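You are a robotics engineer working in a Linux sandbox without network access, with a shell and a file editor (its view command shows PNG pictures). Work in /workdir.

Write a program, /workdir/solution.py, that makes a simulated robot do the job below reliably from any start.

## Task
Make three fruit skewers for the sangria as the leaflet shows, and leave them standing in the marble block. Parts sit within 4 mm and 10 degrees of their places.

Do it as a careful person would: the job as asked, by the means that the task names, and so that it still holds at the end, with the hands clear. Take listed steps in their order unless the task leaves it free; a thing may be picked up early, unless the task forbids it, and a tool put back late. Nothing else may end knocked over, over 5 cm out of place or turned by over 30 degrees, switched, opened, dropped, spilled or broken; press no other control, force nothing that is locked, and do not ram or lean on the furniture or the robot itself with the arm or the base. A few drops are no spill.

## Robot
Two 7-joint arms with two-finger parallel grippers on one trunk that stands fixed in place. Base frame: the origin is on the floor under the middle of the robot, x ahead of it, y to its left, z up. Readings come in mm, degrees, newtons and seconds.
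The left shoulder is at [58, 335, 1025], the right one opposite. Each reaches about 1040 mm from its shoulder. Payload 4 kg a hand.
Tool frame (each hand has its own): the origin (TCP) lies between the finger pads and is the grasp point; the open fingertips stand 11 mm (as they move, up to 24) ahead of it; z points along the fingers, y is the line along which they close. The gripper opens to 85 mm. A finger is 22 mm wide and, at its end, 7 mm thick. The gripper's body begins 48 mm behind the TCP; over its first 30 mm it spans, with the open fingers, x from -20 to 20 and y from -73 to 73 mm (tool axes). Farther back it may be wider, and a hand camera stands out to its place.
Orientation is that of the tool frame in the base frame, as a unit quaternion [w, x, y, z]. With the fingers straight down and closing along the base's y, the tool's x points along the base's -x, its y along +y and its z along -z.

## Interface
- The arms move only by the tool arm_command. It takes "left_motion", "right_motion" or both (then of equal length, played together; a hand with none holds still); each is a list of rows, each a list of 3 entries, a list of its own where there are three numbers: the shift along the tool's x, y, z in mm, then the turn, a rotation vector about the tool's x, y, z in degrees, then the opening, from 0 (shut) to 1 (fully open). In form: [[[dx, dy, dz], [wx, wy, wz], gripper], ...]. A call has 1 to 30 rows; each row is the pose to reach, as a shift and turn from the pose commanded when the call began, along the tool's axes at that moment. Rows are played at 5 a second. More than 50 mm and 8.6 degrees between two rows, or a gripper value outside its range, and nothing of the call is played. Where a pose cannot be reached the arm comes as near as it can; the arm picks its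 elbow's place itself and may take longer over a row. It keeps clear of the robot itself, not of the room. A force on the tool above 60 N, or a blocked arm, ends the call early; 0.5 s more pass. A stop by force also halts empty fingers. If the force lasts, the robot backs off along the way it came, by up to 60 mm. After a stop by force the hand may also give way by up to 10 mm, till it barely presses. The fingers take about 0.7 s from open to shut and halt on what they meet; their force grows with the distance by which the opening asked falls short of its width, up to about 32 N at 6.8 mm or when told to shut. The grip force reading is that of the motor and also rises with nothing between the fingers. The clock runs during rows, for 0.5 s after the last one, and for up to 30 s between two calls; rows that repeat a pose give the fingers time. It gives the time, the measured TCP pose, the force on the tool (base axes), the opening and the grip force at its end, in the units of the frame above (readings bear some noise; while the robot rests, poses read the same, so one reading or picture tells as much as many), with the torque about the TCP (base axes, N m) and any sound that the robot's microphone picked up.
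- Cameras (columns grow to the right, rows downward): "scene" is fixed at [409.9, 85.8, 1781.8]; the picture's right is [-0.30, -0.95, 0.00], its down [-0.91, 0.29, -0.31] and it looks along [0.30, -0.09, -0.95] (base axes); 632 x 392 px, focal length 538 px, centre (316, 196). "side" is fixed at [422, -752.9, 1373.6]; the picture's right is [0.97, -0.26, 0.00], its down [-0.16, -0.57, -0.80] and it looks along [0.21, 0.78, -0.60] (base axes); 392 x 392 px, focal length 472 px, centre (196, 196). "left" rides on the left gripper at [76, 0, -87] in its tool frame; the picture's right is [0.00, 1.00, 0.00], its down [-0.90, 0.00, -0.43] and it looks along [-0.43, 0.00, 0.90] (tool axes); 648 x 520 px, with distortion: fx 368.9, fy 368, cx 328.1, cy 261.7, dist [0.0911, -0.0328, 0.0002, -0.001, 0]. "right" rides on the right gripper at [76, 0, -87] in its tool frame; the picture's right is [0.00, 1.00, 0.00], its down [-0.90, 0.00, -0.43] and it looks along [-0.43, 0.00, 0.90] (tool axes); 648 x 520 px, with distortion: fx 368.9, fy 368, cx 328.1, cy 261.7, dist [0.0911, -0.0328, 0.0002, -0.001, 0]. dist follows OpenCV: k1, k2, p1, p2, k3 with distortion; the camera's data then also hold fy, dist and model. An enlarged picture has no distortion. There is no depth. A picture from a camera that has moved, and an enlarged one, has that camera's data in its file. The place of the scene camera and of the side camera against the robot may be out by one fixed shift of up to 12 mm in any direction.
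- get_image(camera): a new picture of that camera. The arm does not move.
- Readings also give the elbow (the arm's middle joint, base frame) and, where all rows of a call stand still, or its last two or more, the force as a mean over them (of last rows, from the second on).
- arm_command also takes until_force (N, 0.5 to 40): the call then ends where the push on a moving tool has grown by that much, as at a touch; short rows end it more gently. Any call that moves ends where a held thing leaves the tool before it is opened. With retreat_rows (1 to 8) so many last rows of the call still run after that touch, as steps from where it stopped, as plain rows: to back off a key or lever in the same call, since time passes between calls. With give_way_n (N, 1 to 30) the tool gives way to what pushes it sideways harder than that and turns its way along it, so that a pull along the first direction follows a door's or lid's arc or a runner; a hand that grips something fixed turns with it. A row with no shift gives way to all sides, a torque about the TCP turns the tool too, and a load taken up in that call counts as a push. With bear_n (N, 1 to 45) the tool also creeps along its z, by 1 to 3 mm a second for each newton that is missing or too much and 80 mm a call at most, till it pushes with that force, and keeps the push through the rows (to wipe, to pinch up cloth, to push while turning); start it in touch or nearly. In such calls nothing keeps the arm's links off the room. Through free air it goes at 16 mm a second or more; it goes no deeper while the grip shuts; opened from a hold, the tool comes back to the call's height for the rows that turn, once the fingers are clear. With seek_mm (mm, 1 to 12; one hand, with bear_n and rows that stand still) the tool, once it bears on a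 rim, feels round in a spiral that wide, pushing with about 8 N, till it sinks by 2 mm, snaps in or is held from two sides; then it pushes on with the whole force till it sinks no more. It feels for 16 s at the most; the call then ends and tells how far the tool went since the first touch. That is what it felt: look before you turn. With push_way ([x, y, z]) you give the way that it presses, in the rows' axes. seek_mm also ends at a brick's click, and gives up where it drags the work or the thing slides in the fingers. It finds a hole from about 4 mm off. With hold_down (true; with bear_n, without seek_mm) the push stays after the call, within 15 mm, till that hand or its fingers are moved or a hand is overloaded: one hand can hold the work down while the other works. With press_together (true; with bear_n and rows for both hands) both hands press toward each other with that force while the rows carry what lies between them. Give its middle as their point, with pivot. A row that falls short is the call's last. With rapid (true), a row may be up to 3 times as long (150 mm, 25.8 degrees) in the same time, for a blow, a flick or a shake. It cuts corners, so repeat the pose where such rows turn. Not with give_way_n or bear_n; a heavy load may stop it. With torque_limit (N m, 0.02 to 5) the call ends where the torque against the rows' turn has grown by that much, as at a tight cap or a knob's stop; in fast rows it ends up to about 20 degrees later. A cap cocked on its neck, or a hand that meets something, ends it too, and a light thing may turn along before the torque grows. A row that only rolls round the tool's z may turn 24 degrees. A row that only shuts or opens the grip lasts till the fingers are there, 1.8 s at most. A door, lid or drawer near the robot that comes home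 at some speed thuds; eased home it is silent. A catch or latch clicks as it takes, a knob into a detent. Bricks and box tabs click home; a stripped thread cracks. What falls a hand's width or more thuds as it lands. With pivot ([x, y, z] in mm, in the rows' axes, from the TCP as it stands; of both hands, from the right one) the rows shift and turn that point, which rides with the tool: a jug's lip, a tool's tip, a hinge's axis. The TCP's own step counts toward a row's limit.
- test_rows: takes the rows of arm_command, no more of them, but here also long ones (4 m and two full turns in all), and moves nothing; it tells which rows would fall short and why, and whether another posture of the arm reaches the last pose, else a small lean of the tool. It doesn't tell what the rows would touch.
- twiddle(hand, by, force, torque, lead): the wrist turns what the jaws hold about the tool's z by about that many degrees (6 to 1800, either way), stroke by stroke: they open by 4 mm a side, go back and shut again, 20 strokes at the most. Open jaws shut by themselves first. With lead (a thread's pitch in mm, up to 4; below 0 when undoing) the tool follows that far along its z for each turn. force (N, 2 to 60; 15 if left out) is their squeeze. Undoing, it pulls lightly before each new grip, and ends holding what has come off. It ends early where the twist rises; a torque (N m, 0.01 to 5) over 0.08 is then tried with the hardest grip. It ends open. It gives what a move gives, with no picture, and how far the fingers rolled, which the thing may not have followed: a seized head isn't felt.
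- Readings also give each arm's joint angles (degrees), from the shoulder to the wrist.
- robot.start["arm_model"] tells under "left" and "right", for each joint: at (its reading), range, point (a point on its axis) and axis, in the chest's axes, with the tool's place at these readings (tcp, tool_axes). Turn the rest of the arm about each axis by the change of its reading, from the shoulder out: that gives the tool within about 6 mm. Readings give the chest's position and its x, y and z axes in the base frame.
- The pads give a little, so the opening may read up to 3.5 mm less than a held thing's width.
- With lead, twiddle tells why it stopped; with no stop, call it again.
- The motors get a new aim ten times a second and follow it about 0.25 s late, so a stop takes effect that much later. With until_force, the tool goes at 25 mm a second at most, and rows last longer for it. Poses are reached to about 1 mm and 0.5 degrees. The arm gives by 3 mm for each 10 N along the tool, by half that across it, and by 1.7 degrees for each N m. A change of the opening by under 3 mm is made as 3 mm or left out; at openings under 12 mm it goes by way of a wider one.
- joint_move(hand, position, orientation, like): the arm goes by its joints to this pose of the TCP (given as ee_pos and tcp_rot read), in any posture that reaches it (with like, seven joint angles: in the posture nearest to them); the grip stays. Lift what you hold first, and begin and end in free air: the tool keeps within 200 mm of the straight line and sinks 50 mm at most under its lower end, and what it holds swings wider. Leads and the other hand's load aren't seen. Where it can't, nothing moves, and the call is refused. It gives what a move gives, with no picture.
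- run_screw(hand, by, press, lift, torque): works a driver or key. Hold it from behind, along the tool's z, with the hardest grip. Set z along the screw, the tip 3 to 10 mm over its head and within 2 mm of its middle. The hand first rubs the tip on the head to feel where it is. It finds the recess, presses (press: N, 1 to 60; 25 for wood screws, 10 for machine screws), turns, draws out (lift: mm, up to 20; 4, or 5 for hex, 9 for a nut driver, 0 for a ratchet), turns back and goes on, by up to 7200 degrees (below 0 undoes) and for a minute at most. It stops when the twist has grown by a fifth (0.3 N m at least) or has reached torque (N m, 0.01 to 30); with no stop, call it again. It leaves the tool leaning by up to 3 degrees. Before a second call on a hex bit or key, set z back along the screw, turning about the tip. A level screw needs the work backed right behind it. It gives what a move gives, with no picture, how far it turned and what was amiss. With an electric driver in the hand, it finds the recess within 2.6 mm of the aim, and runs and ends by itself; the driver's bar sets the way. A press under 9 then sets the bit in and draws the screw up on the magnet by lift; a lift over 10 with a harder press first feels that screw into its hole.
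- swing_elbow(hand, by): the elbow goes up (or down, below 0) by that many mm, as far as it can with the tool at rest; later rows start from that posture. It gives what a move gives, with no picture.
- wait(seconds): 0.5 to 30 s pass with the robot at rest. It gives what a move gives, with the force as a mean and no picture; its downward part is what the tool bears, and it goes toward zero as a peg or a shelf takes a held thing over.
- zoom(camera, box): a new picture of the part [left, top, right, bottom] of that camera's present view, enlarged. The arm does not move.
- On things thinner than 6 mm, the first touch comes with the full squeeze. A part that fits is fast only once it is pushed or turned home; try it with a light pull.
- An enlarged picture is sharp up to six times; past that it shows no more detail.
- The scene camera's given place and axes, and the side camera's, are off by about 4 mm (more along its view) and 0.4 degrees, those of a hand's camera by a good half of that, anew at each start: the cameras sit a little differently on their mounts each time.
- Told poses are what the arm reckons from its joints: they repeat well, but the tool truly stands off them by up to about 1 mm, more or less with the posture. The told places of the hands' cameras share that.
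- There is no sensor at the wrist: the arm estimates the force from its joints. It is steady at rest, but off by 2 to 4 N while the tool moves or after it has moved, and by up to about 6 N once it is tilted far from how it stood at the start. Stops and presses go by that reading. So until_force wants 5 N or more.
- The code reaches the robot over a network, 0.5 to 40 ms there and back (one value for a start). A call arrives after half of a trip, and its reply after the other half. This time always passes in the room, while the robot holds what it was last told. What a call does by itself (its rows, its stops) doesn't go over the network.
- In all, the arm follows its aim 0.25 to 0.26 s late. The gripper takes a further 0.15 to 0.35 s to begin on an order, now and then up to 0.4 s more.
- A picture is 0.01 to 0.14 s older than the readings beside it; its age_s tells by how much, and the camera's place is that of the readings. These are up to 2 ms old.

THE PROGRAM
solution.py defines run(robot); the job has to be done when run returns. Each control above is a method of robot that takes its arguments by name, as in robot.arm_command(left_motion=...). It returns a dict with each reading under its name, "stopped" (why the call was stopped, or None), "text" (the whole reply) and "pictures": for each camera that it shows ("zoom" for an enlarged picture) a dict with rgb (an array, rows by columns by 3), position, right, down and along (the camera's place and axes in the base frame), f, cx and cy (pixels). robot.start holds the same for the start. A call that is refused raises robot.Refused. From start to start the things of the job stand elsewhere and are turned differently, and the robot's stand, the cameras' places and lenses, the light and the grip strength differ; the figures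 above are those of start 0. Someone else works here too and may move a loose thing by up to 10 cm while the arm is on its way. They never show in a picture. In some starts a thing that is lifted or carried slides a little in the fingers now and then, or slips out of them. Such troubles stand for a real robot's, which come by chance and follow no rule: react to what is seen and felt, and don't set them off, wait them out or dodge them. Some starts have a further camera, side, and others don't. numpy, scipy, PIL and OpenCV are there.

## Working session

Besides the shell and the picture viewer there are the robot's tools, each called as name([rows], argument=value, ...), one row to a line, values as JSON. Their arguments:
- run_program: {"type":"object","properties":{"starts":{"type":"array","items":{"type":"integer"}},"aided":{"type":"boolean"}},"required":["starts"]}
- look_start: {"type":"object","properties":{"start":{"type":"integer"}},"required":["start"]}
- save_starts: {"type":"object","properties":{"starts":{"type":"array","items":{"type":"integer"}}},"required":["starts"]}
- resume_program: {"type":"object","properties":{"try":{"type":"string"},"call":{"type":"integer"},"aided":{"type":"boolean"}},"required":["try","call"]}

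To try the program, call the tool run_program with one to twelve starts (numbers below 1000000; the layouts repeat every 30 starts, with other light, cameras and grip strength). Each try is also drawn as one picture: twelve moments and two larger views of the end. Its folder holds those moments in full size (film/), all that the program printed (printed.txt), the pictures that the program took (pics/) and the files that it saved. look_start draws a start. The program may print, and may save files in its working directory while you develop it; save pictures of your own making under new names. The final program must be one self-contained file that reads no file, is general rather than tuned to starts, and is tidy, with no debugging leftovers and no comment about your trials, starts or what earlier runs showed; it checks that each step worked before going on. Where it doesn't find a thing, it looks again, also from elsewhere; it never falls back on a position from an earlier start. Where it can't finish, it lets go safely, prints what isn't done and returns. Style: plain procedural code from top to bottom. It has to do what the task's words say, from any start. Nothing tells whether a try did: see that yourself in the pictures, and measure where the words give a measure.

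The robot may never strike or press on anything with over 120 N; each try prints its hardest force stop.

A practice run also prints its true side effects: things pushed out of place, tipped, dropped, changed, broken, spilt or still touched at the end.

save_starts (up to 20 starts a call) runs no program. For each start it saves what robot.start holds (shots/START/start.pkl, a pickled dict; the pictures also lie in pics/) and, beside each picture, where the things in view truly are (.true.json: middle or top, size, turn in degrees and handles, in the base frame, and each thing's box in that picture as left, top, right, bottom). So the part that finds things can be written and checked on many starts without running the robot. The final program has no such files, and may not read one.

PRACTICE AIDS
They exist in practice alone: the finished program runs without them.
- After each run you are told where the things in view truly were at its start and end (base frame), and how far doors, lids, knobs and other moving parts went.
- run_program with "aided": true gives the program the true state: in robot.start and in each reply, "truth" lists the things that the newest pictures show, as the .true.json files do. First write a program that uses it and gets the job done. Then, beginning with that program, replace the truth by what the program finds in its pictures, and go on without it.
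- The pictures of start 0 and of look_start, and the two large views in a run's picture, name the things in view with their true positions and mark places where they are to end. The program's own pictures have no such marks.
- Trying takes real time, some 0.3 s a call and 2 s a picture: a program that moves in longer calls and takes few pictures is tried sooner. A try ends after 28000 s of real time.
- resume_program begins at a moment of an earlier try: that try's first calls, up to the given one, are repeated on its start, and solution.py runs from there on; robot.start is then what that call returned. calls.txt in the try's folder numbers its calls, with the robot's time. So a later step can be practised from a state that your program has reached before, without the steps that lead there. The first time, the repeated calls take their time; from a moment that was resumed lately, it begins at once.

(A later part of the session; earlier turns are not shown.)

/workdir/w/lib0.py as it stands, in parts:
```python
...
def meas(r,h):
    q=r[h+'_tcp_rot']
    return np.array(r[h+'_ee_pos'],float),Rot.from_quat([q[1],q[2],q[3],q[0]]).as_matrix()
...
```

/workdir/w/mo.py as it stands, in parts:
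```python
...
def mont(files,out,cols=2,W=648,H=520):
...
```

run_program(starts=[0], aided=true)

```text
start 0: the program ran to its end; ended at 60 s after 38 calls; force stops 0; side effects: none; picture: runs/005_start0/film.png
truly, at the start (base frame, mm): marble block middle [756.0, 5.0, 759.0], turned -83.0 degrees; bamboo skewer middle [573.0, -12.0, 748.0], turned 84.0 degrees; orange wheel middle [774.0, -240.0, 755.0], turned 45.0 degrees; melon ball middle [604.0, 325.0, 761.0], turned 151.0 degrees; lemon wheel middle [775.0, 310.0, 755.0], turned -20.0 degrees; cored strawberry middle [611.0, -350.0, 764.0], turned -105.0 degrees; bamboo skewer middle [630.0, -41.0, 748.0], turned -85.0 degrees; orange wheel middle [598.0, -255.0, 755.0], turned -5.0 degrees; melon ball middle [687.0, 319.0, 761.0], turned -43.0 degrees; lemon wheel middle [681.0, 221.0, 755.0], turned -86.0 degrees; cored strawberry middle [598.0, 232.0, 764.0], turned 130.0 degrees; bamboo skewer middle [672.0, -12.0, 748.0], turned 92.0 degrees; orange wheel middle [695.0, -342.0, 755.0], turned -20.0 degrees; melon ball middle [767.0, 218.0, 761.0], turned 103.0 degrees; lemon wheel middle [689.0, -251.0, 755.0], turned 83.0 degrees; cored strawberry middle [781.0, -341.0, 764.0], turned -110.0 degrees
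truly, at the end (base frame, mm): marble block middle [756.0, 5.0, 759.0], turned -83.0 degrees; bamboo skewer middle [573.0, -12.0, 748.0], turned 84.0 degrees; orange wheel middle [774.0, -240.0, 755.0], turned 45.0 degrees; melon ball middle [604.0, 325.0, 761.0], turned 151.0 degrees; lemon wheel middle [775.0, 310.0, 755.0], turned -20.0 degrees; cored strawberry middle [611.0, -350.0, 764.0], turned -105.0 degrees; bamboo skewer middle [630.0, -41.0, 748.0], turned -85.0 degrees; orange wheel middle [598.0, -255.0, 755.0], turned -5.0 degrees; melon ball middle [687.0, 319.0, 761.0], turned -43.0 degrees; lemon wheel middle [681.0, 221.0, 755.0], turned -86.0 degrees; cored strawberry middle [598.0, 232.0, 764.0], turned 130.0 degrees; bamboo skewer middle [672.0, -12.0, 748.0], turned 92.0 degrees; orange wheel middle [695.0, -342.0, 755.0], turned -20.0 degrees; melon ball middle [767.0, 218.0, 761.0], turned 103.0 degrees; lemon wheel middle [689.0, -251.0, 755.0], turned 83.0 degrees; cored strawberry middle [781.0, -341.0, 764.0], turned -110.0 degrees
, 69.6, 93.5, 16.7, -13.7, -93.4] el [170.2, 71.9, 1083.0] F [-2.9, -4.4, 2.4] op 85.2 0.1 None []
right t 52.1 to [ 7.397e+02 -3.000e-01  8.400e+02] 0 68 err [0.2 0.  0. ] [ 0.16  0.02 -0.03] q [76.0, 82.7, 69.7, 93.3, 15.5, -14.0, -93.7] el [170.9, 72.9, 1072.0] F [-3.4, -4.0, 3.0] op 85.2 0.1 None []
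right t 52.8 to [ 7.397e+02 -3.000e-01  8.300e+02] 0 68 err [0.2 0.2 0.4] [ 0.16  0.02 -0.03] q [76.0, 84.1, 69.8, 93.0, 14.4, -14.1, -93.9] el [171.1, 73.9, 1062.0] F [-3.0, -3.3, 2.4] op 85.2 0.0 None []
right t 53.6 to [ 7.397e+02 -3.000e-01  8.200e+02] 0 68 err [ 0.3  0.1 -0.3] [ 0.16  0.02 -0.03] q [76.0, 85.6, 69.8, 92.6, 13.2, -14.3, -94.1] el [171.0, 74.9, 1050.9] F [-3.6, -4.2, 3.1] op 85.2 0.0 None []
right t 54.3 to [ 7.397e+02 -3.000e-01  8.300e+02] 0 68 err [ 0.  0. -1.] [ 0.16  0.17 -0.03] q [76.0, 84.0, 69.5, 93.0, 14.0, -14.1, -93.4] el [171.0, 74.0, 1063.0] F [-2.6, -4.8, 0.7] op 85.2 0.1 None []
right t 55.1 to [ 7.397e+02 -3.000e-01  8.200e+02] 0 68 err [ 0.3  0.4 -0.1] [0.25 0.02 0.03] q [76.0, 85.4, 69.6, 92.6, 12.8, -14.2, -93.6] el [170.8, 74.9, 1052.1] F [-3.0, -4.1, 1.9] op 85.2 0.1 None []
right t 56.0 to [700.   0. 900.] 0 68 err [-0.6  0.1 -0.5] [0.19 0.17 0.13] q [81.3, 73.9, 70.9, 100.9, 19.9, -13.5, -91.5] el [131.0, 70.0, 1136.1] F [-1.9, -5.3, 1.3] op 85.2 0.0 None []
right t 58.0 to [ 500. -250.  830.] 0 70 err [46.9 59.1 16.9] [-0.07  0.36  0.09] q [83.3, 91.5, 72.8, 145.2, 3.6, -62.2, -91.1] el [118.9, 86.1, 1008.0] F [-3.8, -2.7, 1.5] op 85.2 0.0 None []
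['right hand out of reach, approached as far as the arm can: row 7 (row 7: joint 4 at its end (1 is at the shoulder); short by 37.0 mm and 0.0 degrees)', "right joints allow a turn about the tool's z of: [210.0, -80.0]"]
time: 59.5
left_ee_pos: [559.8, 279.6, 1000.1]
left_tcp_rot: [0.002, 0.975, -0.001, 0.221]
left_ft_force: [0.8, -0.4, -1.6]
left_mean force: [0.74, -0.36, -1.57]
left_moment: [0.15, -0.06, 0.1]
left_opening: 85.2
left_finger_force: 0.0
left_joint angles: [-1.2, 13.7, -10.7, 106.0, 10.3, 35.6, -15.5]
left_elbow: [158.9, 337.9, 1434.0]
right_ee_pos: [547.2, -190.5, 846.9]
right_tcp_rot: [-0.001, 0.822, 0.0, 0.57]
right_ft_force: [-3.9, -2.7, 1.6]
right_mean force: [-3.93, -2.71, 1.64]
right_moment: [0.08, 0.07, 0.05]
right_opening: 85.2
right_finger_force: 0.1
right_joint angles: [83.2, 91.4, 72.8, 145.1, 3.7, -62.1, -91.1]
right_elbow: [118.9, 86.1, 1008.0]
chest position: [0.0, 0.0, 1024.7]
chest axes: [[1.0, 0.0, 0.0], [0.0, 1.0, 0.0], [0.0, 0.0, 1.0]]
```

```bash
cd /workdir; d=$(ls -d runs/* | tail -1); cut -c1-230 $d/printed.txt; ls $d/pics/*.png; python3 -c "
import sys,glob; sys.path.insert(0,'w'); from mo import *
mont([np.clip(cv2.imread(f)*1.8,0,255).astype('uint8') for f in sorted(glob.glob('$d/pics/*.png'))[4:]],'w/o.png',2)"
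```

```text
left t 5.3 to [ 560.  280. 1000.] 0 25.5 err [ 0.2 -0.4  0.7] [-0.03  0.09  0.11] q [3.8, 13.5, -4.8, 105.9, 8.0, 35.7, -13.7] el [158.2, 329.1, 1434.1] F [1.4, -0.1, -1.4] op 85.2 0.0 None []
right t 10.8 to [ 560. -280. 1000.] 0 25.5 err [0.  0.1 0.1] [ 0.11 -0.04  0.03] q [-2.4, 13.9, -12.1, 105.9, 11.2, 35.7, -16.4] el [159.1, -340.0, 1434.0] F [-1.3, -2.5, 0.7] op 85.2 0.0 None []
right t 12.5 to [620. -60. 900.] 0 0 err [-0.3  0.1 -0.7] [-0.23  0.   -0.23] q [20.7, 50.3, -11.9, 56.5, 9.7, 74.1, -31.3] el [364.0, -221.2, 1294.0] F [-2.4, -1.1, 0.5] op 85.2 0.0 None []
left t 16.2 to [620. 250. 935.] -90 90 err [-0.4 -0.1 -0.5] [-0.34 -0.23  0.11] q [-49.6, 101.4, -90.6, 66.8, 9.1, 72.4, 94.4] el [318.8, 653.0, 947.9] F [0.9, 2.3, -4.0] op 85.2 0.0 None []
right t 20.0 to [620. -60. 900.] 90 0 err [ 0.3 -0.3 -0.3] [-0.16  0.   -0.16] q [13.0, 53.4, -31.9, 55.8, 26.0, 76.9, 50.0] el [388.1, -260.1, 1278.0] F [-1.1, -0.8, 0.9] op 28.8 0.2 None []
right t 23.0 to [620. -60. 900.] 0 0 err [-0.1 -0.3 -0.8] [ 0.11  0.11 -0.34] q [20.7, 50.3, -11.6, 56.6, 9.1, 74.0, -31.1] el [364.1, -220.9, 1294.9] F [-0.9, -0.5, 0.3] op 28.8 0.0 None []
right t 26.8 to [620. -60. 900.] -90 0 err [-0.1  0.1  0.1] [ 0.08 -0.08  0.16] q [28.7, 49.3, 7.4, 57.3, -5.9, 73.5, -112.0] el [342.9, -180.9, 1298.0] F [-0.8, 0.0, 0.8] op 55.7 0.0 None []
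right t 30.6 to [620. -60. 900.] 0 0 err [0.  0.2 0.4] [-0.23  0.   -0.11] q [20.9, 50.3, -11.6, 56.3, 9.4, 74.3, -31.0] el [364.1, -219.9, 1294.0] F [-0.4, -0.5, 0.6] op 85.2 0.1 None []
left t 34.3 to [ 560.  280. 1000.] 0 25.5 err [-0.1 -0.5  0.8] [-0.22 -0.04 -0.05] q [-1.2, 13.7, -10.6, 106.0, 10.3, 35.7, -15.6] el [157.9, 337.1, 1433.9] F [0.9, -0.2, -0.7] op 85.2 0.0 None []
right t 36.8 to [740.   0. 850.] 0 68 err [0.2 0.7 1.7] [0.25 0.33 0.03] q [75.8, 80.6, 69.3, 93.4, 17.3, -13.5, -93.4] el [171.9, 71.0, 1088.0] F [-2.9, -3.8, 2.2] op 85.2 0.1 None []
[740.0, -0.3, 849.9]
[740.0, -0.3, 850.0]
right t 41.6 to [740.3   0.  850. ] 0 68 err [-0.3 -0.3  0. ] [0.19 0.17 0.13] q [75.9, 81.2, 69.7, 93.5, 16.7, -13.7, -93.5] el [170.2, 71.9, 1083.0] F [-3.3, -4.0, 2.9] op 85.2 0.0 None []
right t 42.4 to [740.6   0.  850. ] 0 68 err [ 0.4 -0.6  0. ] [0.19 0.17 0.13] q [75.8, 81.2, 69.6, 93.4, 16.8, -13.7, -93.5] el [172.1, 71.9, 1083.0] F [-3.7, -3.9, 2.9] op 85.2 0.1 None []
right t 43.1 to [740.9   0.  850. ] 0 68 err [ 0.1 -0.5  0.1] [0.19 0.17 0.13] q [75.8, 81.2, 69.6, 93.4, 16.8, -13.7, -93.5] el [171.0, 71.9, 1083.1] F [-3.7, -3.8, 2.9] op 85.2 0.0 None []
right t 43.9 to [740.6   0.  850. ] 0 68 err [ 0.4 -0.5  0.1] [0.19 0.17 0.13] q [75.8, 81.2, 69.6, 93.4, 16.8, -13.7, -93.5] el [171.0, 71.9, 1083.1] F [-3.7, -3.9, 3.0] op 85.2 0.1 None []
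right t 44.6 to [740.3   0.  850. ] 0 68 err [ 0.7 -0.5  0.1] [0.19 0.17 0.13] q [75.8, 81.2, 69.6, 93.4, 16.8, -13.7, -93.5] el [171.0, 71.9, 1083.1] F [-3.8, -3.9, 2.9] op 85.2 0.0 None []
right t 45.4 to [740.   0. 850.] 0 68 err [-0.1 -0.1  0. ] [0.19 0.17 0.13] q [75.9, 81.2, 69.7, 93.6, 16.7, -13.7, -93.5] el [170.1, 72.0, 1083.1] F [-3.3, -4.5, 2.7] op 85.2 0.0 None []
right t 46.1 to [739.7   0.  850. ] 0 68 err [ 0.2 -0.1  0. ] [0.19 0.17 0.13] q [75.9, 81.2, 69.7, 93.6, 16.7, -13.7, -93.5] el [170.1, 72.0, 1083.1] F [-3.3, -4.4, 2.7] op 85.2 0.0 None []
right t 46.9 to [7.397e+02 3.000e-01 8.500e+02] 0 68 err [ 0.2 -0.4  0. ] [0.19 0.17 0.13] q [75.9, 81.2, 69.7, 93.6, 16.7, -13.7, -93.5] el [170.1, 72.0, 1083.1] F [-3.3, -4.4, 2.7] op 85.2 0.0 None []
right t 47.6 to [7.397e+02 6.000e-01 8.500e+02] 0 68 err [ 0.7  0.2 -0.1] [0.19 0.17 0.13] q [75.9, 81.2, 69.6, 93.4, 16.7, -13.5, -93.5] el [170.9, 72.0, 1082.8] F [-3.6, -4.3, 2.3] op 85.2 0.0 None []
right t 48.4 to [739.7   0.9 850. ] 0 68 err [ 0.7 -0.1  0. ] [0.19 0.17 0.13] q [75.9, 81.2, 69.6, 93.4, 16.7, -13.5, -93.5] el [170.9, 72.0, 1082.8] F [-3.6, -4.3, 2.3] op 85.2 0.1 None []
right t 49.1 to [7.397e+02 6.000e-01 8.500e+02] 0 68 err [0.7 0.1 0. ] [0.19 0.17 0.13] q [75.9, 81.2, 69.6, 93.4, 16.7, -13.5, -93.5] el [170.9, 72.0, 1082.8] F [-3.6, -4.2, 2.3] op 85.2 0.0 None []
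right t 49.9 to [7.397e+02 3.000e-01 8.500e+02] 0 68 err [0.7 0.5 0. ] [0.19 0.17 0.13] q [75.9, 81.2, 69.6, 93.4, 16.7, -13.5, -93.5] el [170.9, 72.0, 1082.8] F [-3.6, -4.3, 2.3] op 85.2 0.1 None []
right t 50.6 to [739.7  -0.  850. ] 0 68 err [ 0.3 -0.2 -0.1] [0.19 0.17 0.13] q [75.9, 81.2, 69.7, 93.6, 16.7, -13.7, -93.4] el [170.2, 71.9, 1083.0] F [-2.9, -4.4, 2.5] op 85.2 0.1 None []
right t 51.4 to [ 7.397e+02 -3.000e-01  8.500e+02] 0 68 err [ 0.3  0.1 -0.1] [0.19 0.17 0.13] q [75.9, 81.2, 69.6, 93.5, 16.7, -13.7, -93.4] el [170.2, 71.9, 1083.0] F [-2.9, -4.4, 2.4] op 85.2 0.1 None []
right t 52.1 to [ 7.397e+02 -3.000e-01  8.400e+02] 0 68 err [0.2 0.  0. ] [ 0.16  0.02 -0.03] q [76.0, 82.7, 69.7, 93.3, 15.5, -14.0, -93.7] el [170.9, 72.9, 1072.0] F [-3.4, -4.0, 3.0] op 85.2 0.1 None []
right t 52.8 to [ 7.397e+02 -3.000e-01  8.300e+02] 0 68 err [0.2 0.2 0.4] [ 0.16  0.02 -0.03] q [76.0, 84.1, 69.8, 93.0, 14.4, -14.1, -93.9] el [171.1, 73.9, 1062.0] F [-3.0, -3.3, 2.4] op 85.2 0.0 None []
right t 53.6 to [ 7.397e+02 -3.000e-01  8.200e+02] 0 68 err [ 0.3  0.1 -0.3] [ 0.16  0.02 -0.03] q [76.0, 85.6, 69.8, 92.6, 13.2, -14.3, -94.1] el [171.0, 74.9, 1050.9] F [-3.6, -4.2, 3.1] op 85.2 0.0 None []
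right t 54.3 to [ 7.397e+02 -3.000e-01  8.300e+02] 0 68 err [ 0.  0. -1.] [ 0.16  0.17 -0.03] q [76.0, 84.0, 69.5, 93.0, 14.0, -14.1, -93.4] el [171.0, 74.0, 1063.0] F [-2.6, -4.8, 0.7] op 85.2 0.1 None []
right t 55.1 to [ 7.397e+02 -3.000e-01  8.200e+02] 0 68 err [ 0.3  0.4 -0.1] [0.25 0.02 0.03] q [76.0, 85.4, 69.6, 92.6, 12.8, -14.2, -93.6] el [170.8, 74.9, 1052.1] F [-3.0, -4.1, 1.9] op 85.2 0.1 None []
right t 56.0 to [700.   0. 900.] 0 68 err [-0.6  0.1 -0.5] [0.19 0.17 0.13] q [81.3, 73.9, 70.9, 100.9, 19.9, -13.5, -91.5] el [131.0, 70.0, 1136.1] F [-1.9, -5.3, 1.3] op 85.2 0.0 None []
right t 58.0 to [ 500. -250.  830.] 0 70 err [46.9 59.1 16.9] [-0.07  0.36  0.09] q [83.3, 91.5, 72.8, 145.2, 3.6, -62.2, -91.1] el [118.9, 86.1, 1008.0] F [-3.8, -2.7, 1.5] op 85.2 0.0 None []
['right hand out of reach, approached as far as the arm can: row 7 (row 7: joint 4 at its end (1 is at the shoulder); short by 37.0 mm and 0.0 degrees)', "right joints allow a turn about the tool's z of: [210.0, -80.0]"]
time: 59.5
left_ee_pos: [559.8, 279.6, 1000.1]
left_tcp_rot: [0.002, 0.975, -0.001, 0.221]
left_ft_force: [0.8, -0.4, -1.6]
left_mean force: [0.74, -0.36, -1.57]
left_moment: [0.15, -0.06, 0.1]
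left_opening: 85.2
left_finger_force: 0.0
left_joint angles: [-1.2, 13.7, -10.7, 106.0, 10.3, 35.6, -15.5]
left_elbow: [158.9, 337.9, 1434.0]
right_ee_pos: [547.2, -190.5, 846.9]
right_tcp_rot: [-0.001, 0.822, 0.0, 0.57]
right_ft_force: [-3.9, -2.7, 1.6]
right_mean force: [-3.93, -2.71, 1.64]
right_moment: [0.08, 0.07, 0.05]
right_opening: 85.2
right_finger_force: 0.1
right_joint angles: [83.2, 91.4, 72.8, 145.1, 3.7, -62.1, -91.1]
right_elbow: [118.9, 86.1, 1008.0]
chest position: [0.0, 0.0, 1024.7]
chest axes: [[1.0, 0.0, 0.0], [0.0, 1.0, 0.0], [0.0, 0.0, 1.0]]
runs/005_start0/pics/000_left.png
runs/005_start0/pics/000_right.png
runs/005_start0/pics/000_scene.png
runs/005_start0/pics/000_side.png
runs/005_start0/pics/008_left.png
runs/005_start0/pics/009_zoom.png
runs/005_start0/pics/011_zoom.png
runs/005_start0/pics/015_zoom.png
```

View /workdir/w/o.png

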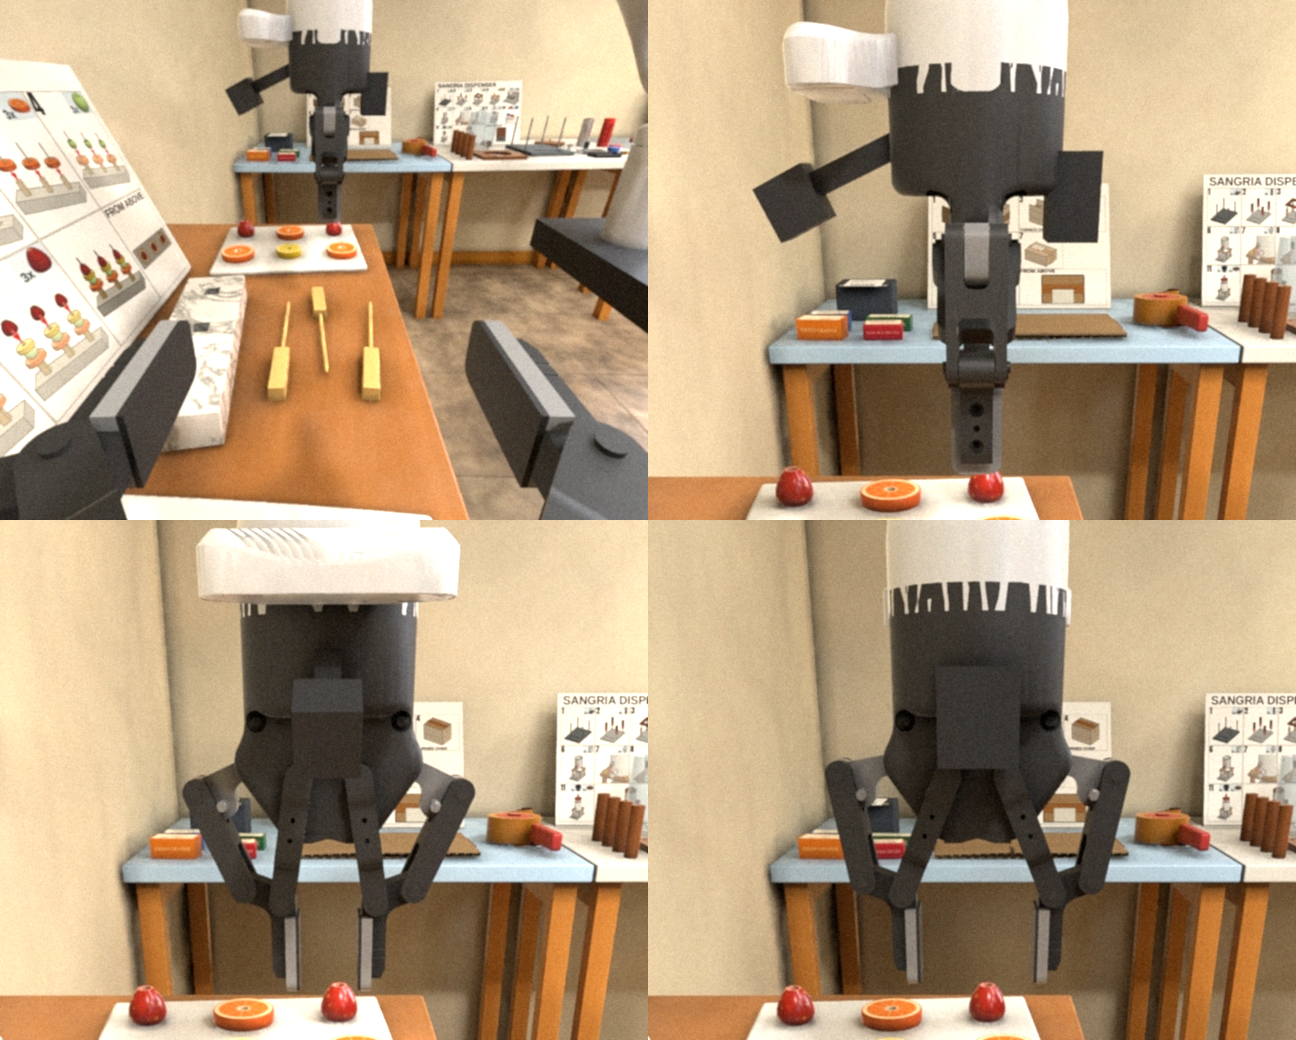

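```bash
cd /workdir; cat > w/me2.py <<'E'
import pickle,numpy as np,cv2,sys
sys.path.insert(0,'w'); from lib0 import *
L=pickle.load(open('runs/005_start0/log.pkl','rb'))
def plane(e,u,v,ax,val):
    c=e['pic']; p,R=meas(e['last'],'right')
    r=R.T@(c['along']+c['right']*(u-c['cx'])/c['f']+c['down']*(v-c['cy'])/c['f']); o=R.T@(c['position']-p)
    return np.round(o+r*(val-o[ax])/r[ax],1)
e=L[1]
for n,u,v,y in [('tip',304,472,-48),('tip',352,472,-48),('cam',105,189,-12),('cam',132,242,-12),('cam',187,215,-12),('cam',160,164,-12),('box',455,152,-16),('box',451,242,-16),('box',397,242,-16),('base',243,190,0),('base',405,190,0),('wrist',238,10,0),('wrist',420,10,0),('vis',136,40,-40),('vis',142,90,-40),('link',283,235,-25),('link',372,235,-25),('link',297,375,-55),('link',360,375,-55),('brk',240,160,0),('brk',178,195,0)]:
    print(n,plane(e,u,v,1,y))
e=L[2]
for n,u,v,x in [('tip',298,470,11),('tip',360,470,11),('tipo',286,470,11),('back',275,455,8),('back',272,392,8),('k',245,385,10),('k',232,368,10),('k',184,275,10),('k',474,275,10),('palm',330,321,0),('cam',293,192,88),('cam',361,192,88),('vis',198,60,80),('vis',459,60,80)]:
    print(n,plane(e,u,v-0,0,x))
e=L[3]
for n,u,v,x in [('tip',272,463,-11),('tip',388,463,-11),('back',245,450,-8),('back',242,388,-8),('k',207,368,-10),('k',177,255,-10),('box',290,148,-56),('box',370,248,-56)]:
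    print(n,plane(e,u,v,0,x))
E
python3 w/me2.py
```

```text
tip [  9.7 -48.   10.7]
tip [-12.1 -48.   10.7]
cam [  95.8  -12.  -106. ]
cam [ 86.2 -12.  -84.5]
cam [ 60.9 -12.  -95.6]
cam [  71.   -12.  -115.7]
box [ -54.5  -16.  -120.2]
box [-55.2 -16.  -84.8]
box [-31.4 -16.  -84.8]
base [  37.     0.  -105.4]
base [ -35.4    0.  -105.4]
wrist [  36.1    0.  -172.9]
wrist [ -38.8    0.  -172.8]
vis [  71.1  -40.  -157.2]
vis [  70.4  -40.  -140.9]
link [ 18.2 -25.  -88.2]
link [-19.9 -25.  -88.2]
link [ 11.9 -55.  -34.9]
link [-14.7 -55.  -34.9]
brk [  37.8    0.  -117.5]
brk [  66.3    0.  -103.4]
tip [11.  14.2 22.6]
tip [ 11.  -17.   22.6]
tipo [11.  20.2 22.6]
back [ 8.  25.7 15.7]
back [  8.   26.3 -16.2]
k [ 10.   39.  -20.1]
k [ 10.   44.9 -28.3]
k [ 10.   64.6 -70.4]
k [ 10.  -67.3 -70.2]
palm [  0.   -1.9 -48.4]
cam [  88.    10.8 -106.1]
cam [  88.   -12.9 -106. ]
vis [  80.    42.3 -146.4]
vis [  80.   -45.4 -146.2]
tip [-11.  -27.6  19. ]
tip [-11.   30.5  19. ]
back [ -8.  -41.1  13.2]
back [ -8.  -41.2 -18. ]
k [-10.  -57.3 -28.1]
k [-10.  -67.6 -78.7]
box [ -56.   -13.9 -120.2]
box [-56.   17.  -84.9]
```

```bash
cd /workdir; cat > w/lib1.py <<'E'
import numpy as np, pickle, time
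from scipy.spatial.transform import Rotation as Rot
np.set_printoptions(suppress=True,linewidth=200)
S={}
def ori(yaw,tilt):
    a,t=np.radians([yaw,tilt])
    z=np.array([np.sin(t)*np.cos(a),np.sin(t)*np.sin(a),-np.cos(t)])
    x=np.array([np.cos(t)*np.cos(a),np.cos(t)*np.sin(a),np.sin(t)])
    return np.column_stack([x,np.cross(z,x),z])
def meas(r,h):
    q=r[h+'_tcp_rot']
    return np.array(r[h+'_ee_pos'],float),Rot.from_quat([q[1],q[2],q[3],q[0]]).as_matrix()
def sync(h,r):
    s=S[h]; p,R=meas(r,h)
    yaw=np.degrees(np.arctan2(R[0,1],-R[1,1]))
    s.update(p=p,R=R,yaw=s['yaw']+(yaw-s['yaw']+180)%360-180,tilt=np.degrees(np.arctan2(R[2,0],-R[2,2])))
def init(robot):
    S['robot']=robot; S['last']=robot.start; S['log']=[]
    for h,y in (('left',-180),('right',180)):
        S[h]=dict(yaw=y,g=1.0); sync(h,robot.start)
def notes(r):
    return [l for l in r['text'].split('\n') if not l.startswith(('left_','right_','chest','time','left joints','right joints'))]
def go(h,p=None,yaw=None,tilt=None,g=None,step=45,hold=0,**kw):
    s=S[h]
    p=s['p'] if p is None else np.array(p,float)
    yaw=s['yaw'] if yaw is None else yaw
    tilt=s['tilt'] if tilt is None else tilt
    g=s['g'] if g is None else g
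    n=int(max(1,np.ceil(np.linalg.norm(p-s['p'])/step),np.ceil(np.hypot(yaw-s['yaw'],tilt-s['tilt'])/8)))
    pts=[(s['p']+(p-s['p'])*k/n,ori(s['yaw']+(yaw-s['yaw'])*k/n,s['tilt']+(tilt-s['tilt'])*k/n)) for k in range(1,n+1)]
    pts+=[pts[-1]]*hold
    for i in range(0,len(pts),30):
        ch=pts[i:i+30]
        rows=[[list(s['R'].T@(q-s['p'])),list(Rot.from_matrix(s['R'].T@R).as_rotvec(degrees=True)),g] for q,R in ch]
        r=S['robot'].arm_command(**{h+'_motion':rows},**kw)
        s['p'],s['R']=ch[-1]
        S['last']=r
        if r['stopped']: break
    s['yaw'],s['tilt'],s['g']=yaw,tilt,g
    mp,mR=meas(r,h)
    print(h[0],r['time'],np.round(p),round(yaw),round(tilt),'err',np.round(mp-p,1),'q',np.round(r[h+'_joint angles']),'el',np.round(r[h+'_elbow']),'F',r[h+'_ft_force'],'op',r[h+'_opening'],r[h+'_finger_force'],r['stopped'] or '',notes(r) or '')
    if r['stopped'] or np.linalg.norm(mp-p)>3: sync(h,r)
    return r
def shot(cam,box=None,tag=''):
    r=S['robot'].get_image(camera=cam) if box is None else S['robot'].zoom(camera=cam,box=box)
    p=r['pictures'][cam if box is None else 'zoom']
    S['truth']=r.get('truth')
    S['log'].append(dict(cam=cam,tag=tag,pic=p,truth=r.get('truth'),last={k:v for k,v in S['last'].items() if k!='pictures'}))
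    return p
def proj(p,X):
    d=np.array(X,float)-p['position']
    return np.array([p['cx']+p['f']*(d@p['right'])/(d@p['along']),p['cy']+p['f']*(d@p['down'])/(d@p['along'])])
def zat(cam,p,X,half,tag=''):
    u,v=proj(p,X)
    H,W=p['rgb'].shape[:2]
    u=np.clip(u,half,W-half); v=np.clip(v,half*0.8,H-half*0.8)
    return shot(cam,[int(u-half),int(v-half*0.8),int(u+half),int(v+half*0.8)],tag)
def save():
    pickle.dump(S['log'],open('log.pkl','wb'))
E
cat > w/e3.py <<'E'
UP=np.array([0,0,1.])
def hd(a): return np.array([np.cos(np.radians(a)),np.sin(np.radians(a)),0])
def near(name,p):
    c=[t for t in S['truth'] if t['name']==name]
    return min(c,key=lambda t:np.linalg.norm(np.array(t['centre'])-p))
def park(h):
    go(h,[520,380 if h=='left' else -380,1000],0,30)
def run(robot):
    init(robot)
    try: job(robot)
    finally: save()
def job(robot):
    T=robot.start['truth']
    go('left',[560,280,1000],0,25.5); go('right',[560,-280,1000],0,25.5)
    shot('left',tag='survey');shot('right',tag='survey')
    park('left');park('right')
    B=[t for t in T if t['name']=='marble block'][0]
    by=B['yaw']+90; bc=np.array(B['centre']); socks=[bc+hd(by+90)*k*78+UP*19 for k in (1,0,-1)]
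    sk=sorted([t for t in T if t['name']=='bamboo skewer'],key=lambda t:t['centre'][0])
    for t,sock in zip(sk,socks):
        yaw=(t['yaw']+360)%360-180; h='left' if yaw<0 else 'right'
        for _ in range(2):
            yaw=(t['yaw']+360)%360-180
            root=np.array(t['centre'])-22.5*hd(yaw)
            P=root-3*hd(yaw); P[2]=769
            go(h,P+UP*70,yaw,-22,g=0.4)
            shot(h,tag='skhover'); t=near('bamboo skewer',t['centre'])
        go(h,P,step=10,until_force=8)
        shot(h,tag='skdown')
        go(h,g=0)
        shot(h,tag='skheld')
        p,R=meas(S['last'],h); root[2]=748
        foot=R.T@(root-60*hd(yaw)-p)
        go(h,P+UP*70,step=20)
        go(h,sock+UP*60-hd(by)*70,by,68)
        shot(h,tag='skpre'); print(near('bamboo skewer',S[h]['p']))
        Q=sock-ori(by,68)@foot
        go(h,Q+UP*25); shot(h,tag='skabove')
        go(h,Q+UP*4,step=10); shot(h,tag='skmouth'); shot(h,[220,300,436,474],tag='skmouthz'); print(near('bamboo skewer',S[h]['p']),sock)
        r=go(h,Q-UP*40,step=3,until_force=6)
        if meas(r,h)[0][2]>Q[2]-8:
            r=go(h,hold=2,bear_n=10,seek_mm=4,push_way=list(S[h]['R'].T@-UP)); sync(h,r)
        shot(h,tag='skin'); print(near('bamboo skewer',S[h]['p']))
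        go(h,g=0.4)
        go(h,S[h]['p']-S[h]['R'][:,2]*60+UP*10,step=20)
        shot(h,tag='skout'); print(near('bamboo skewer',S[h]['p']))
        go(h,S[h]['p']-hd(by)*40+UP*80,tilt=40)
        park(h)
    shot('scene')
    tops=[np.array(near('bamboo skewer',s+UP*60)['centre']) for s in socks]
    print(tops)
    seat=tops[0][2]-22.5
    for name,H,W in [('orange wheel',12,54),('melon ball',25,31),('lemon wheel',12,44),('cored strawberry',31,34)]:
        fr=sorted([t for t in T if t['name']==name],key=lambda t:-t['centre'][1])
        for t,c in zip(fr,tops):
            h='left' if t['centre'][1]>0 else 'right'
            tip=23 if W<40 else 21
            R=ori(0,40)
            for _ in range(2):
                C=np.array(t['centre']); C[2]=749
                P=C+UP*2-R@np.array([-11,0,tip]) if H==12 else C+UP*11-R@np.array([0,0,tip-10])
                go(h,P+UP*60,0,40,g=(W+20)/85)
                shot(h,tag='fhover'); t=near(name,t['centre'])
            go(h,P,step=10,until_force=8)
            go(h,g=0)
            shot(h,tag='fheld'); print(near(name,C))
            p,R=meas(S['last'],h); foot=R.T@(C-p)
            go(h,P+UP*50,step=20)
            Q=np.array([c[0],c[1],seat])-ori(by,40)@foot
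            top=c[2]+82.5-seat
            go(h,Q+UP*(top+12)-hd(by)*65,by,40)
            shot(h,tag='fpre'); shot(h,[170,200,486,454+40],tag='fprez'); print(near(name,S[h]['p']))
            go(h,Q+UP*(top+6),step=20)
            shot(h,[260,330,396,440],tag='fabove'); print(near(name,S[h]['p']),c)
            go(h,Q-UP*2,step=5,until_force=6)
            go(h,g=(W+12)/85)
            go(h,S[h]['p']-S[h]['R'][:,2]*45,step=15)
            shot(h,tag='fout'); print(near(name,S[h]['p']))
            go(h,S[h]['p']-hd(by)*50+UP*40)
            park(h)
        seat+=H
E
cat w/lib1.py w/e3.py > solution.py
```

```text
(no output)
```

run_program(starts=[0], aided=true)

```text
start 0: the program ran to its end; ended at 400 s after 305 calls; force stops 0; side effects: none; picture: runs/006_start0/film.png
truly, at the start (base frame, mm): marble block middle [756.0, 5.0, 759.0], turned -83.0 degrees; bamboo skewer middle [573.0, -12.0, 748.0], turned 84.0 degrees; orange wheel middle [774.0, -240.0, 755.0], turned 45.0 degrees; melon ball middle [604.0, 325.0, 761.0], turned 151.0 degrees; lemon wheel middle [775.0, 310.0, 755.0], turned -20.0 degrees; cored strawberry middle [611.0, -350.0, 764.0], turned -105.0 degrees; bamboo skewer middle [630.0, -41.0, 748.0], turned -85.0 degrees; orange wheel middle [598.0, -255.0, 755.0], turned -5.0 degrees; melon ball middle [687.0, 319.0, 761.0], turned -43.0 degrees; lemon wheel middle [681.0, 221.0, 755.0], turned -86.0 degrees; cored strawberry middle [598.0, 232.0, 764.0], turned 130.0 degrees; bamboo skewer middle [672.0, -12.0, 748.0], turned 92.0 degrees; orange wheel middle [695.0, -342.0, 755.0], turned -20.0 degrees; melon ball middle [767.0, 218.0, 761.0], turned 103.0 degrees; lemon wheel middle [689.0, -251.0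, 755.0], turned 83.0 degrees; cored strawberry middle [781.0, -341.0, 764.0], turned -110.0 degrees
truly, at the end (base frame, mm): marble block middle [756.0, 5.0, 759.0], turned -83.0 degrees; bamboo skewer middle [746.0, 82.0, 840.0], turned 7.0 degrees; orange wheel middle [747.0, 82.0, 824.0], turned 54.0 degrees; melon ball middle [747.0, 82.0, 842.0], turned 160.0 degrees; lemon wheel middle [746.0, 82.0, 861.0], turned -11.0 degrees; cored strawberry middle [577.0, -21.0, 755.0], turned -128.0 degrees; bamboo skewer middle [757.0, 4.0, 840.0], turned 7.0 degrees; orange wheel middle [757.0, 3.0, 824.0], turned 1.0 degrees; melon ball middle [756.0, 5.0, 854.0], turned -39.0 degrees; lemon wheel middle [756.0, 5.0, 898.0], turned -78.0 degrees; cored strawberry middle [747.0, 81.0, 882.0], turned 136.0 degrees; bamboo skewer middle [672.0, -12.0, 748.0], turned 92.0 degrees; orange wheel middle [756.0, 5.0, 836.0], turned -13.0 degrees; melon ball middle [756.0, 4.0, 879.0], turned 110.0 degrees; lemon wheel middle [756.0, 4.0, 910.0], turned 92.0 degrees; cored strawberry middle [829.0, 117.0, 755.0], turned -121.0 degrees
 382.9 [ 603. -350.  770.] 0 40 err [-0.9 -0.4  1.7] q [  17.   48.   28.  127. -150.   38.  145.] el [ 364. -245. 1303.] F [-2.5, -1.6, 5.3] op 54.0 0.1  
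r 385.0 [ 603. -350.  770.] 0 40 err [-0.4 -0.6  4. ] q [  17.   48.   28.  128. -151.   38.  145.] el [ 364. -243. 1303.] F [-2.8, -2.4, 8.5] op 31.9 31.7  
{'name': 'cored strawberry', 'centre': [613.0, -350.0, 764.0], 'size': [32.0, 34.0, 31.0], 'yaw': -105.0, 'tilt': 0, 'foot_top_z': [749.0, 780.0]}
r 386.4 [ 603. -350.  820.] 0 40 err [ 0.2  0.  -3.7] q [  16.   40.   27.  127. -146.   30.  143.] el [ 325. -260. 1344.] F [-1.7, -2.9, -0.2] op 31.9 31.5  
r 388.9 [684.  -5. 960.] 7 40 err [ 0.8  0.2 -0.2] q [  41.   37.   10.   85. -151.  -25.  129.] el [ 256. -167. 1359.] F [-2.0, -3.4, 1.2] op 31.9 31.7  
{'name': 'cored strawberry', 'centre': [695.0, -3.0, 950.0], 'size': [32.0, 34.0, 31.0], 'yaw': -98.0, 'tilt': 0, 'foot_top_z': [934.0, 965.0]}
r 390.3 [749.   3. 954.] 7 40 err [-0.   0.1  1.1] q [  33.   45.    2.   70. -152.  -31.  135.] el [ 310. -173. 1324.] F [-6.5, -4.2, 3.5] op 31.9 31.8  
{'name': 'cored strawberry', 'centre': [759.0, 5.0, 945.0], 'size': [32.0, 34.0, 31.0], 'yaw': -98.0, 'tilt': 1, 'foot_top_z': [929.0, 961.0]} [757.   5. 840.]
r 391.8 [749.   3. 890.] 7 40 err [-0.8  0.6 54.4] q [  33.   45.    2.   72. -151.  -30.  133.] el [ 312. -171. 1322.] F [-4.0, -3.0, 2.6] op 31.9 31.6 stopped in row 4 (right hand): the force on the tool changed by as much as was asked; the commanded pose now lies on the row's line, as far along as the tool got ["stopped in row 4 (right hand): the force on the tool changed by as much as was asked; the commanded pose now lies on the row's line, as far along as the tool got"]
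r 393.0 [748.   4. 944.] 7 40 err [ 1.4 -0.4 -0.3] q [  33.   45.    2.   71. -151.  -30.  134.] el [ 314. -170. 1320.] F [-1.9, -3.7, 0.9] op 46.8 0.1  ['heard: thud, thud']
r 394.4 [719.   1. 978.] 7 40 err [ 1.3 -1.  -1.1] q [  34.   40.    1.   75. -150.  -32.  132.] el [ 287. -183. 1347.] F [-1.3, -2.6, -0.2] op 46.8 0.1  
{'name': 'cored strawberry', 'centre': [747.0, 81.0, 882.0], 'size': [32.0, 34.0, 31.0], 'yaw': 136.0, 'tilt': 0, 'foot_top_z': [867.0, 898.0]}
r 396.1 [ 669.   -6. 1018.] 7 40 err [ 2.1 -0.2 -0.6] q [  38.   32.    3.   82. -150.  -34.  131.] el [ 241. -198. 1381.] F [-2.7, -4.2, 0.8] op 46.3 0.0  
r 399.9 [ 520. -380. 1000.] 0 30 err [1.6 0.4 1.1] q [ -51.   11.  -48.  116. -168.  -27.  176.] el [ 102. -395. 1439.] F [-1.3, -2.4, 0.7] op 46.8 0.1
```

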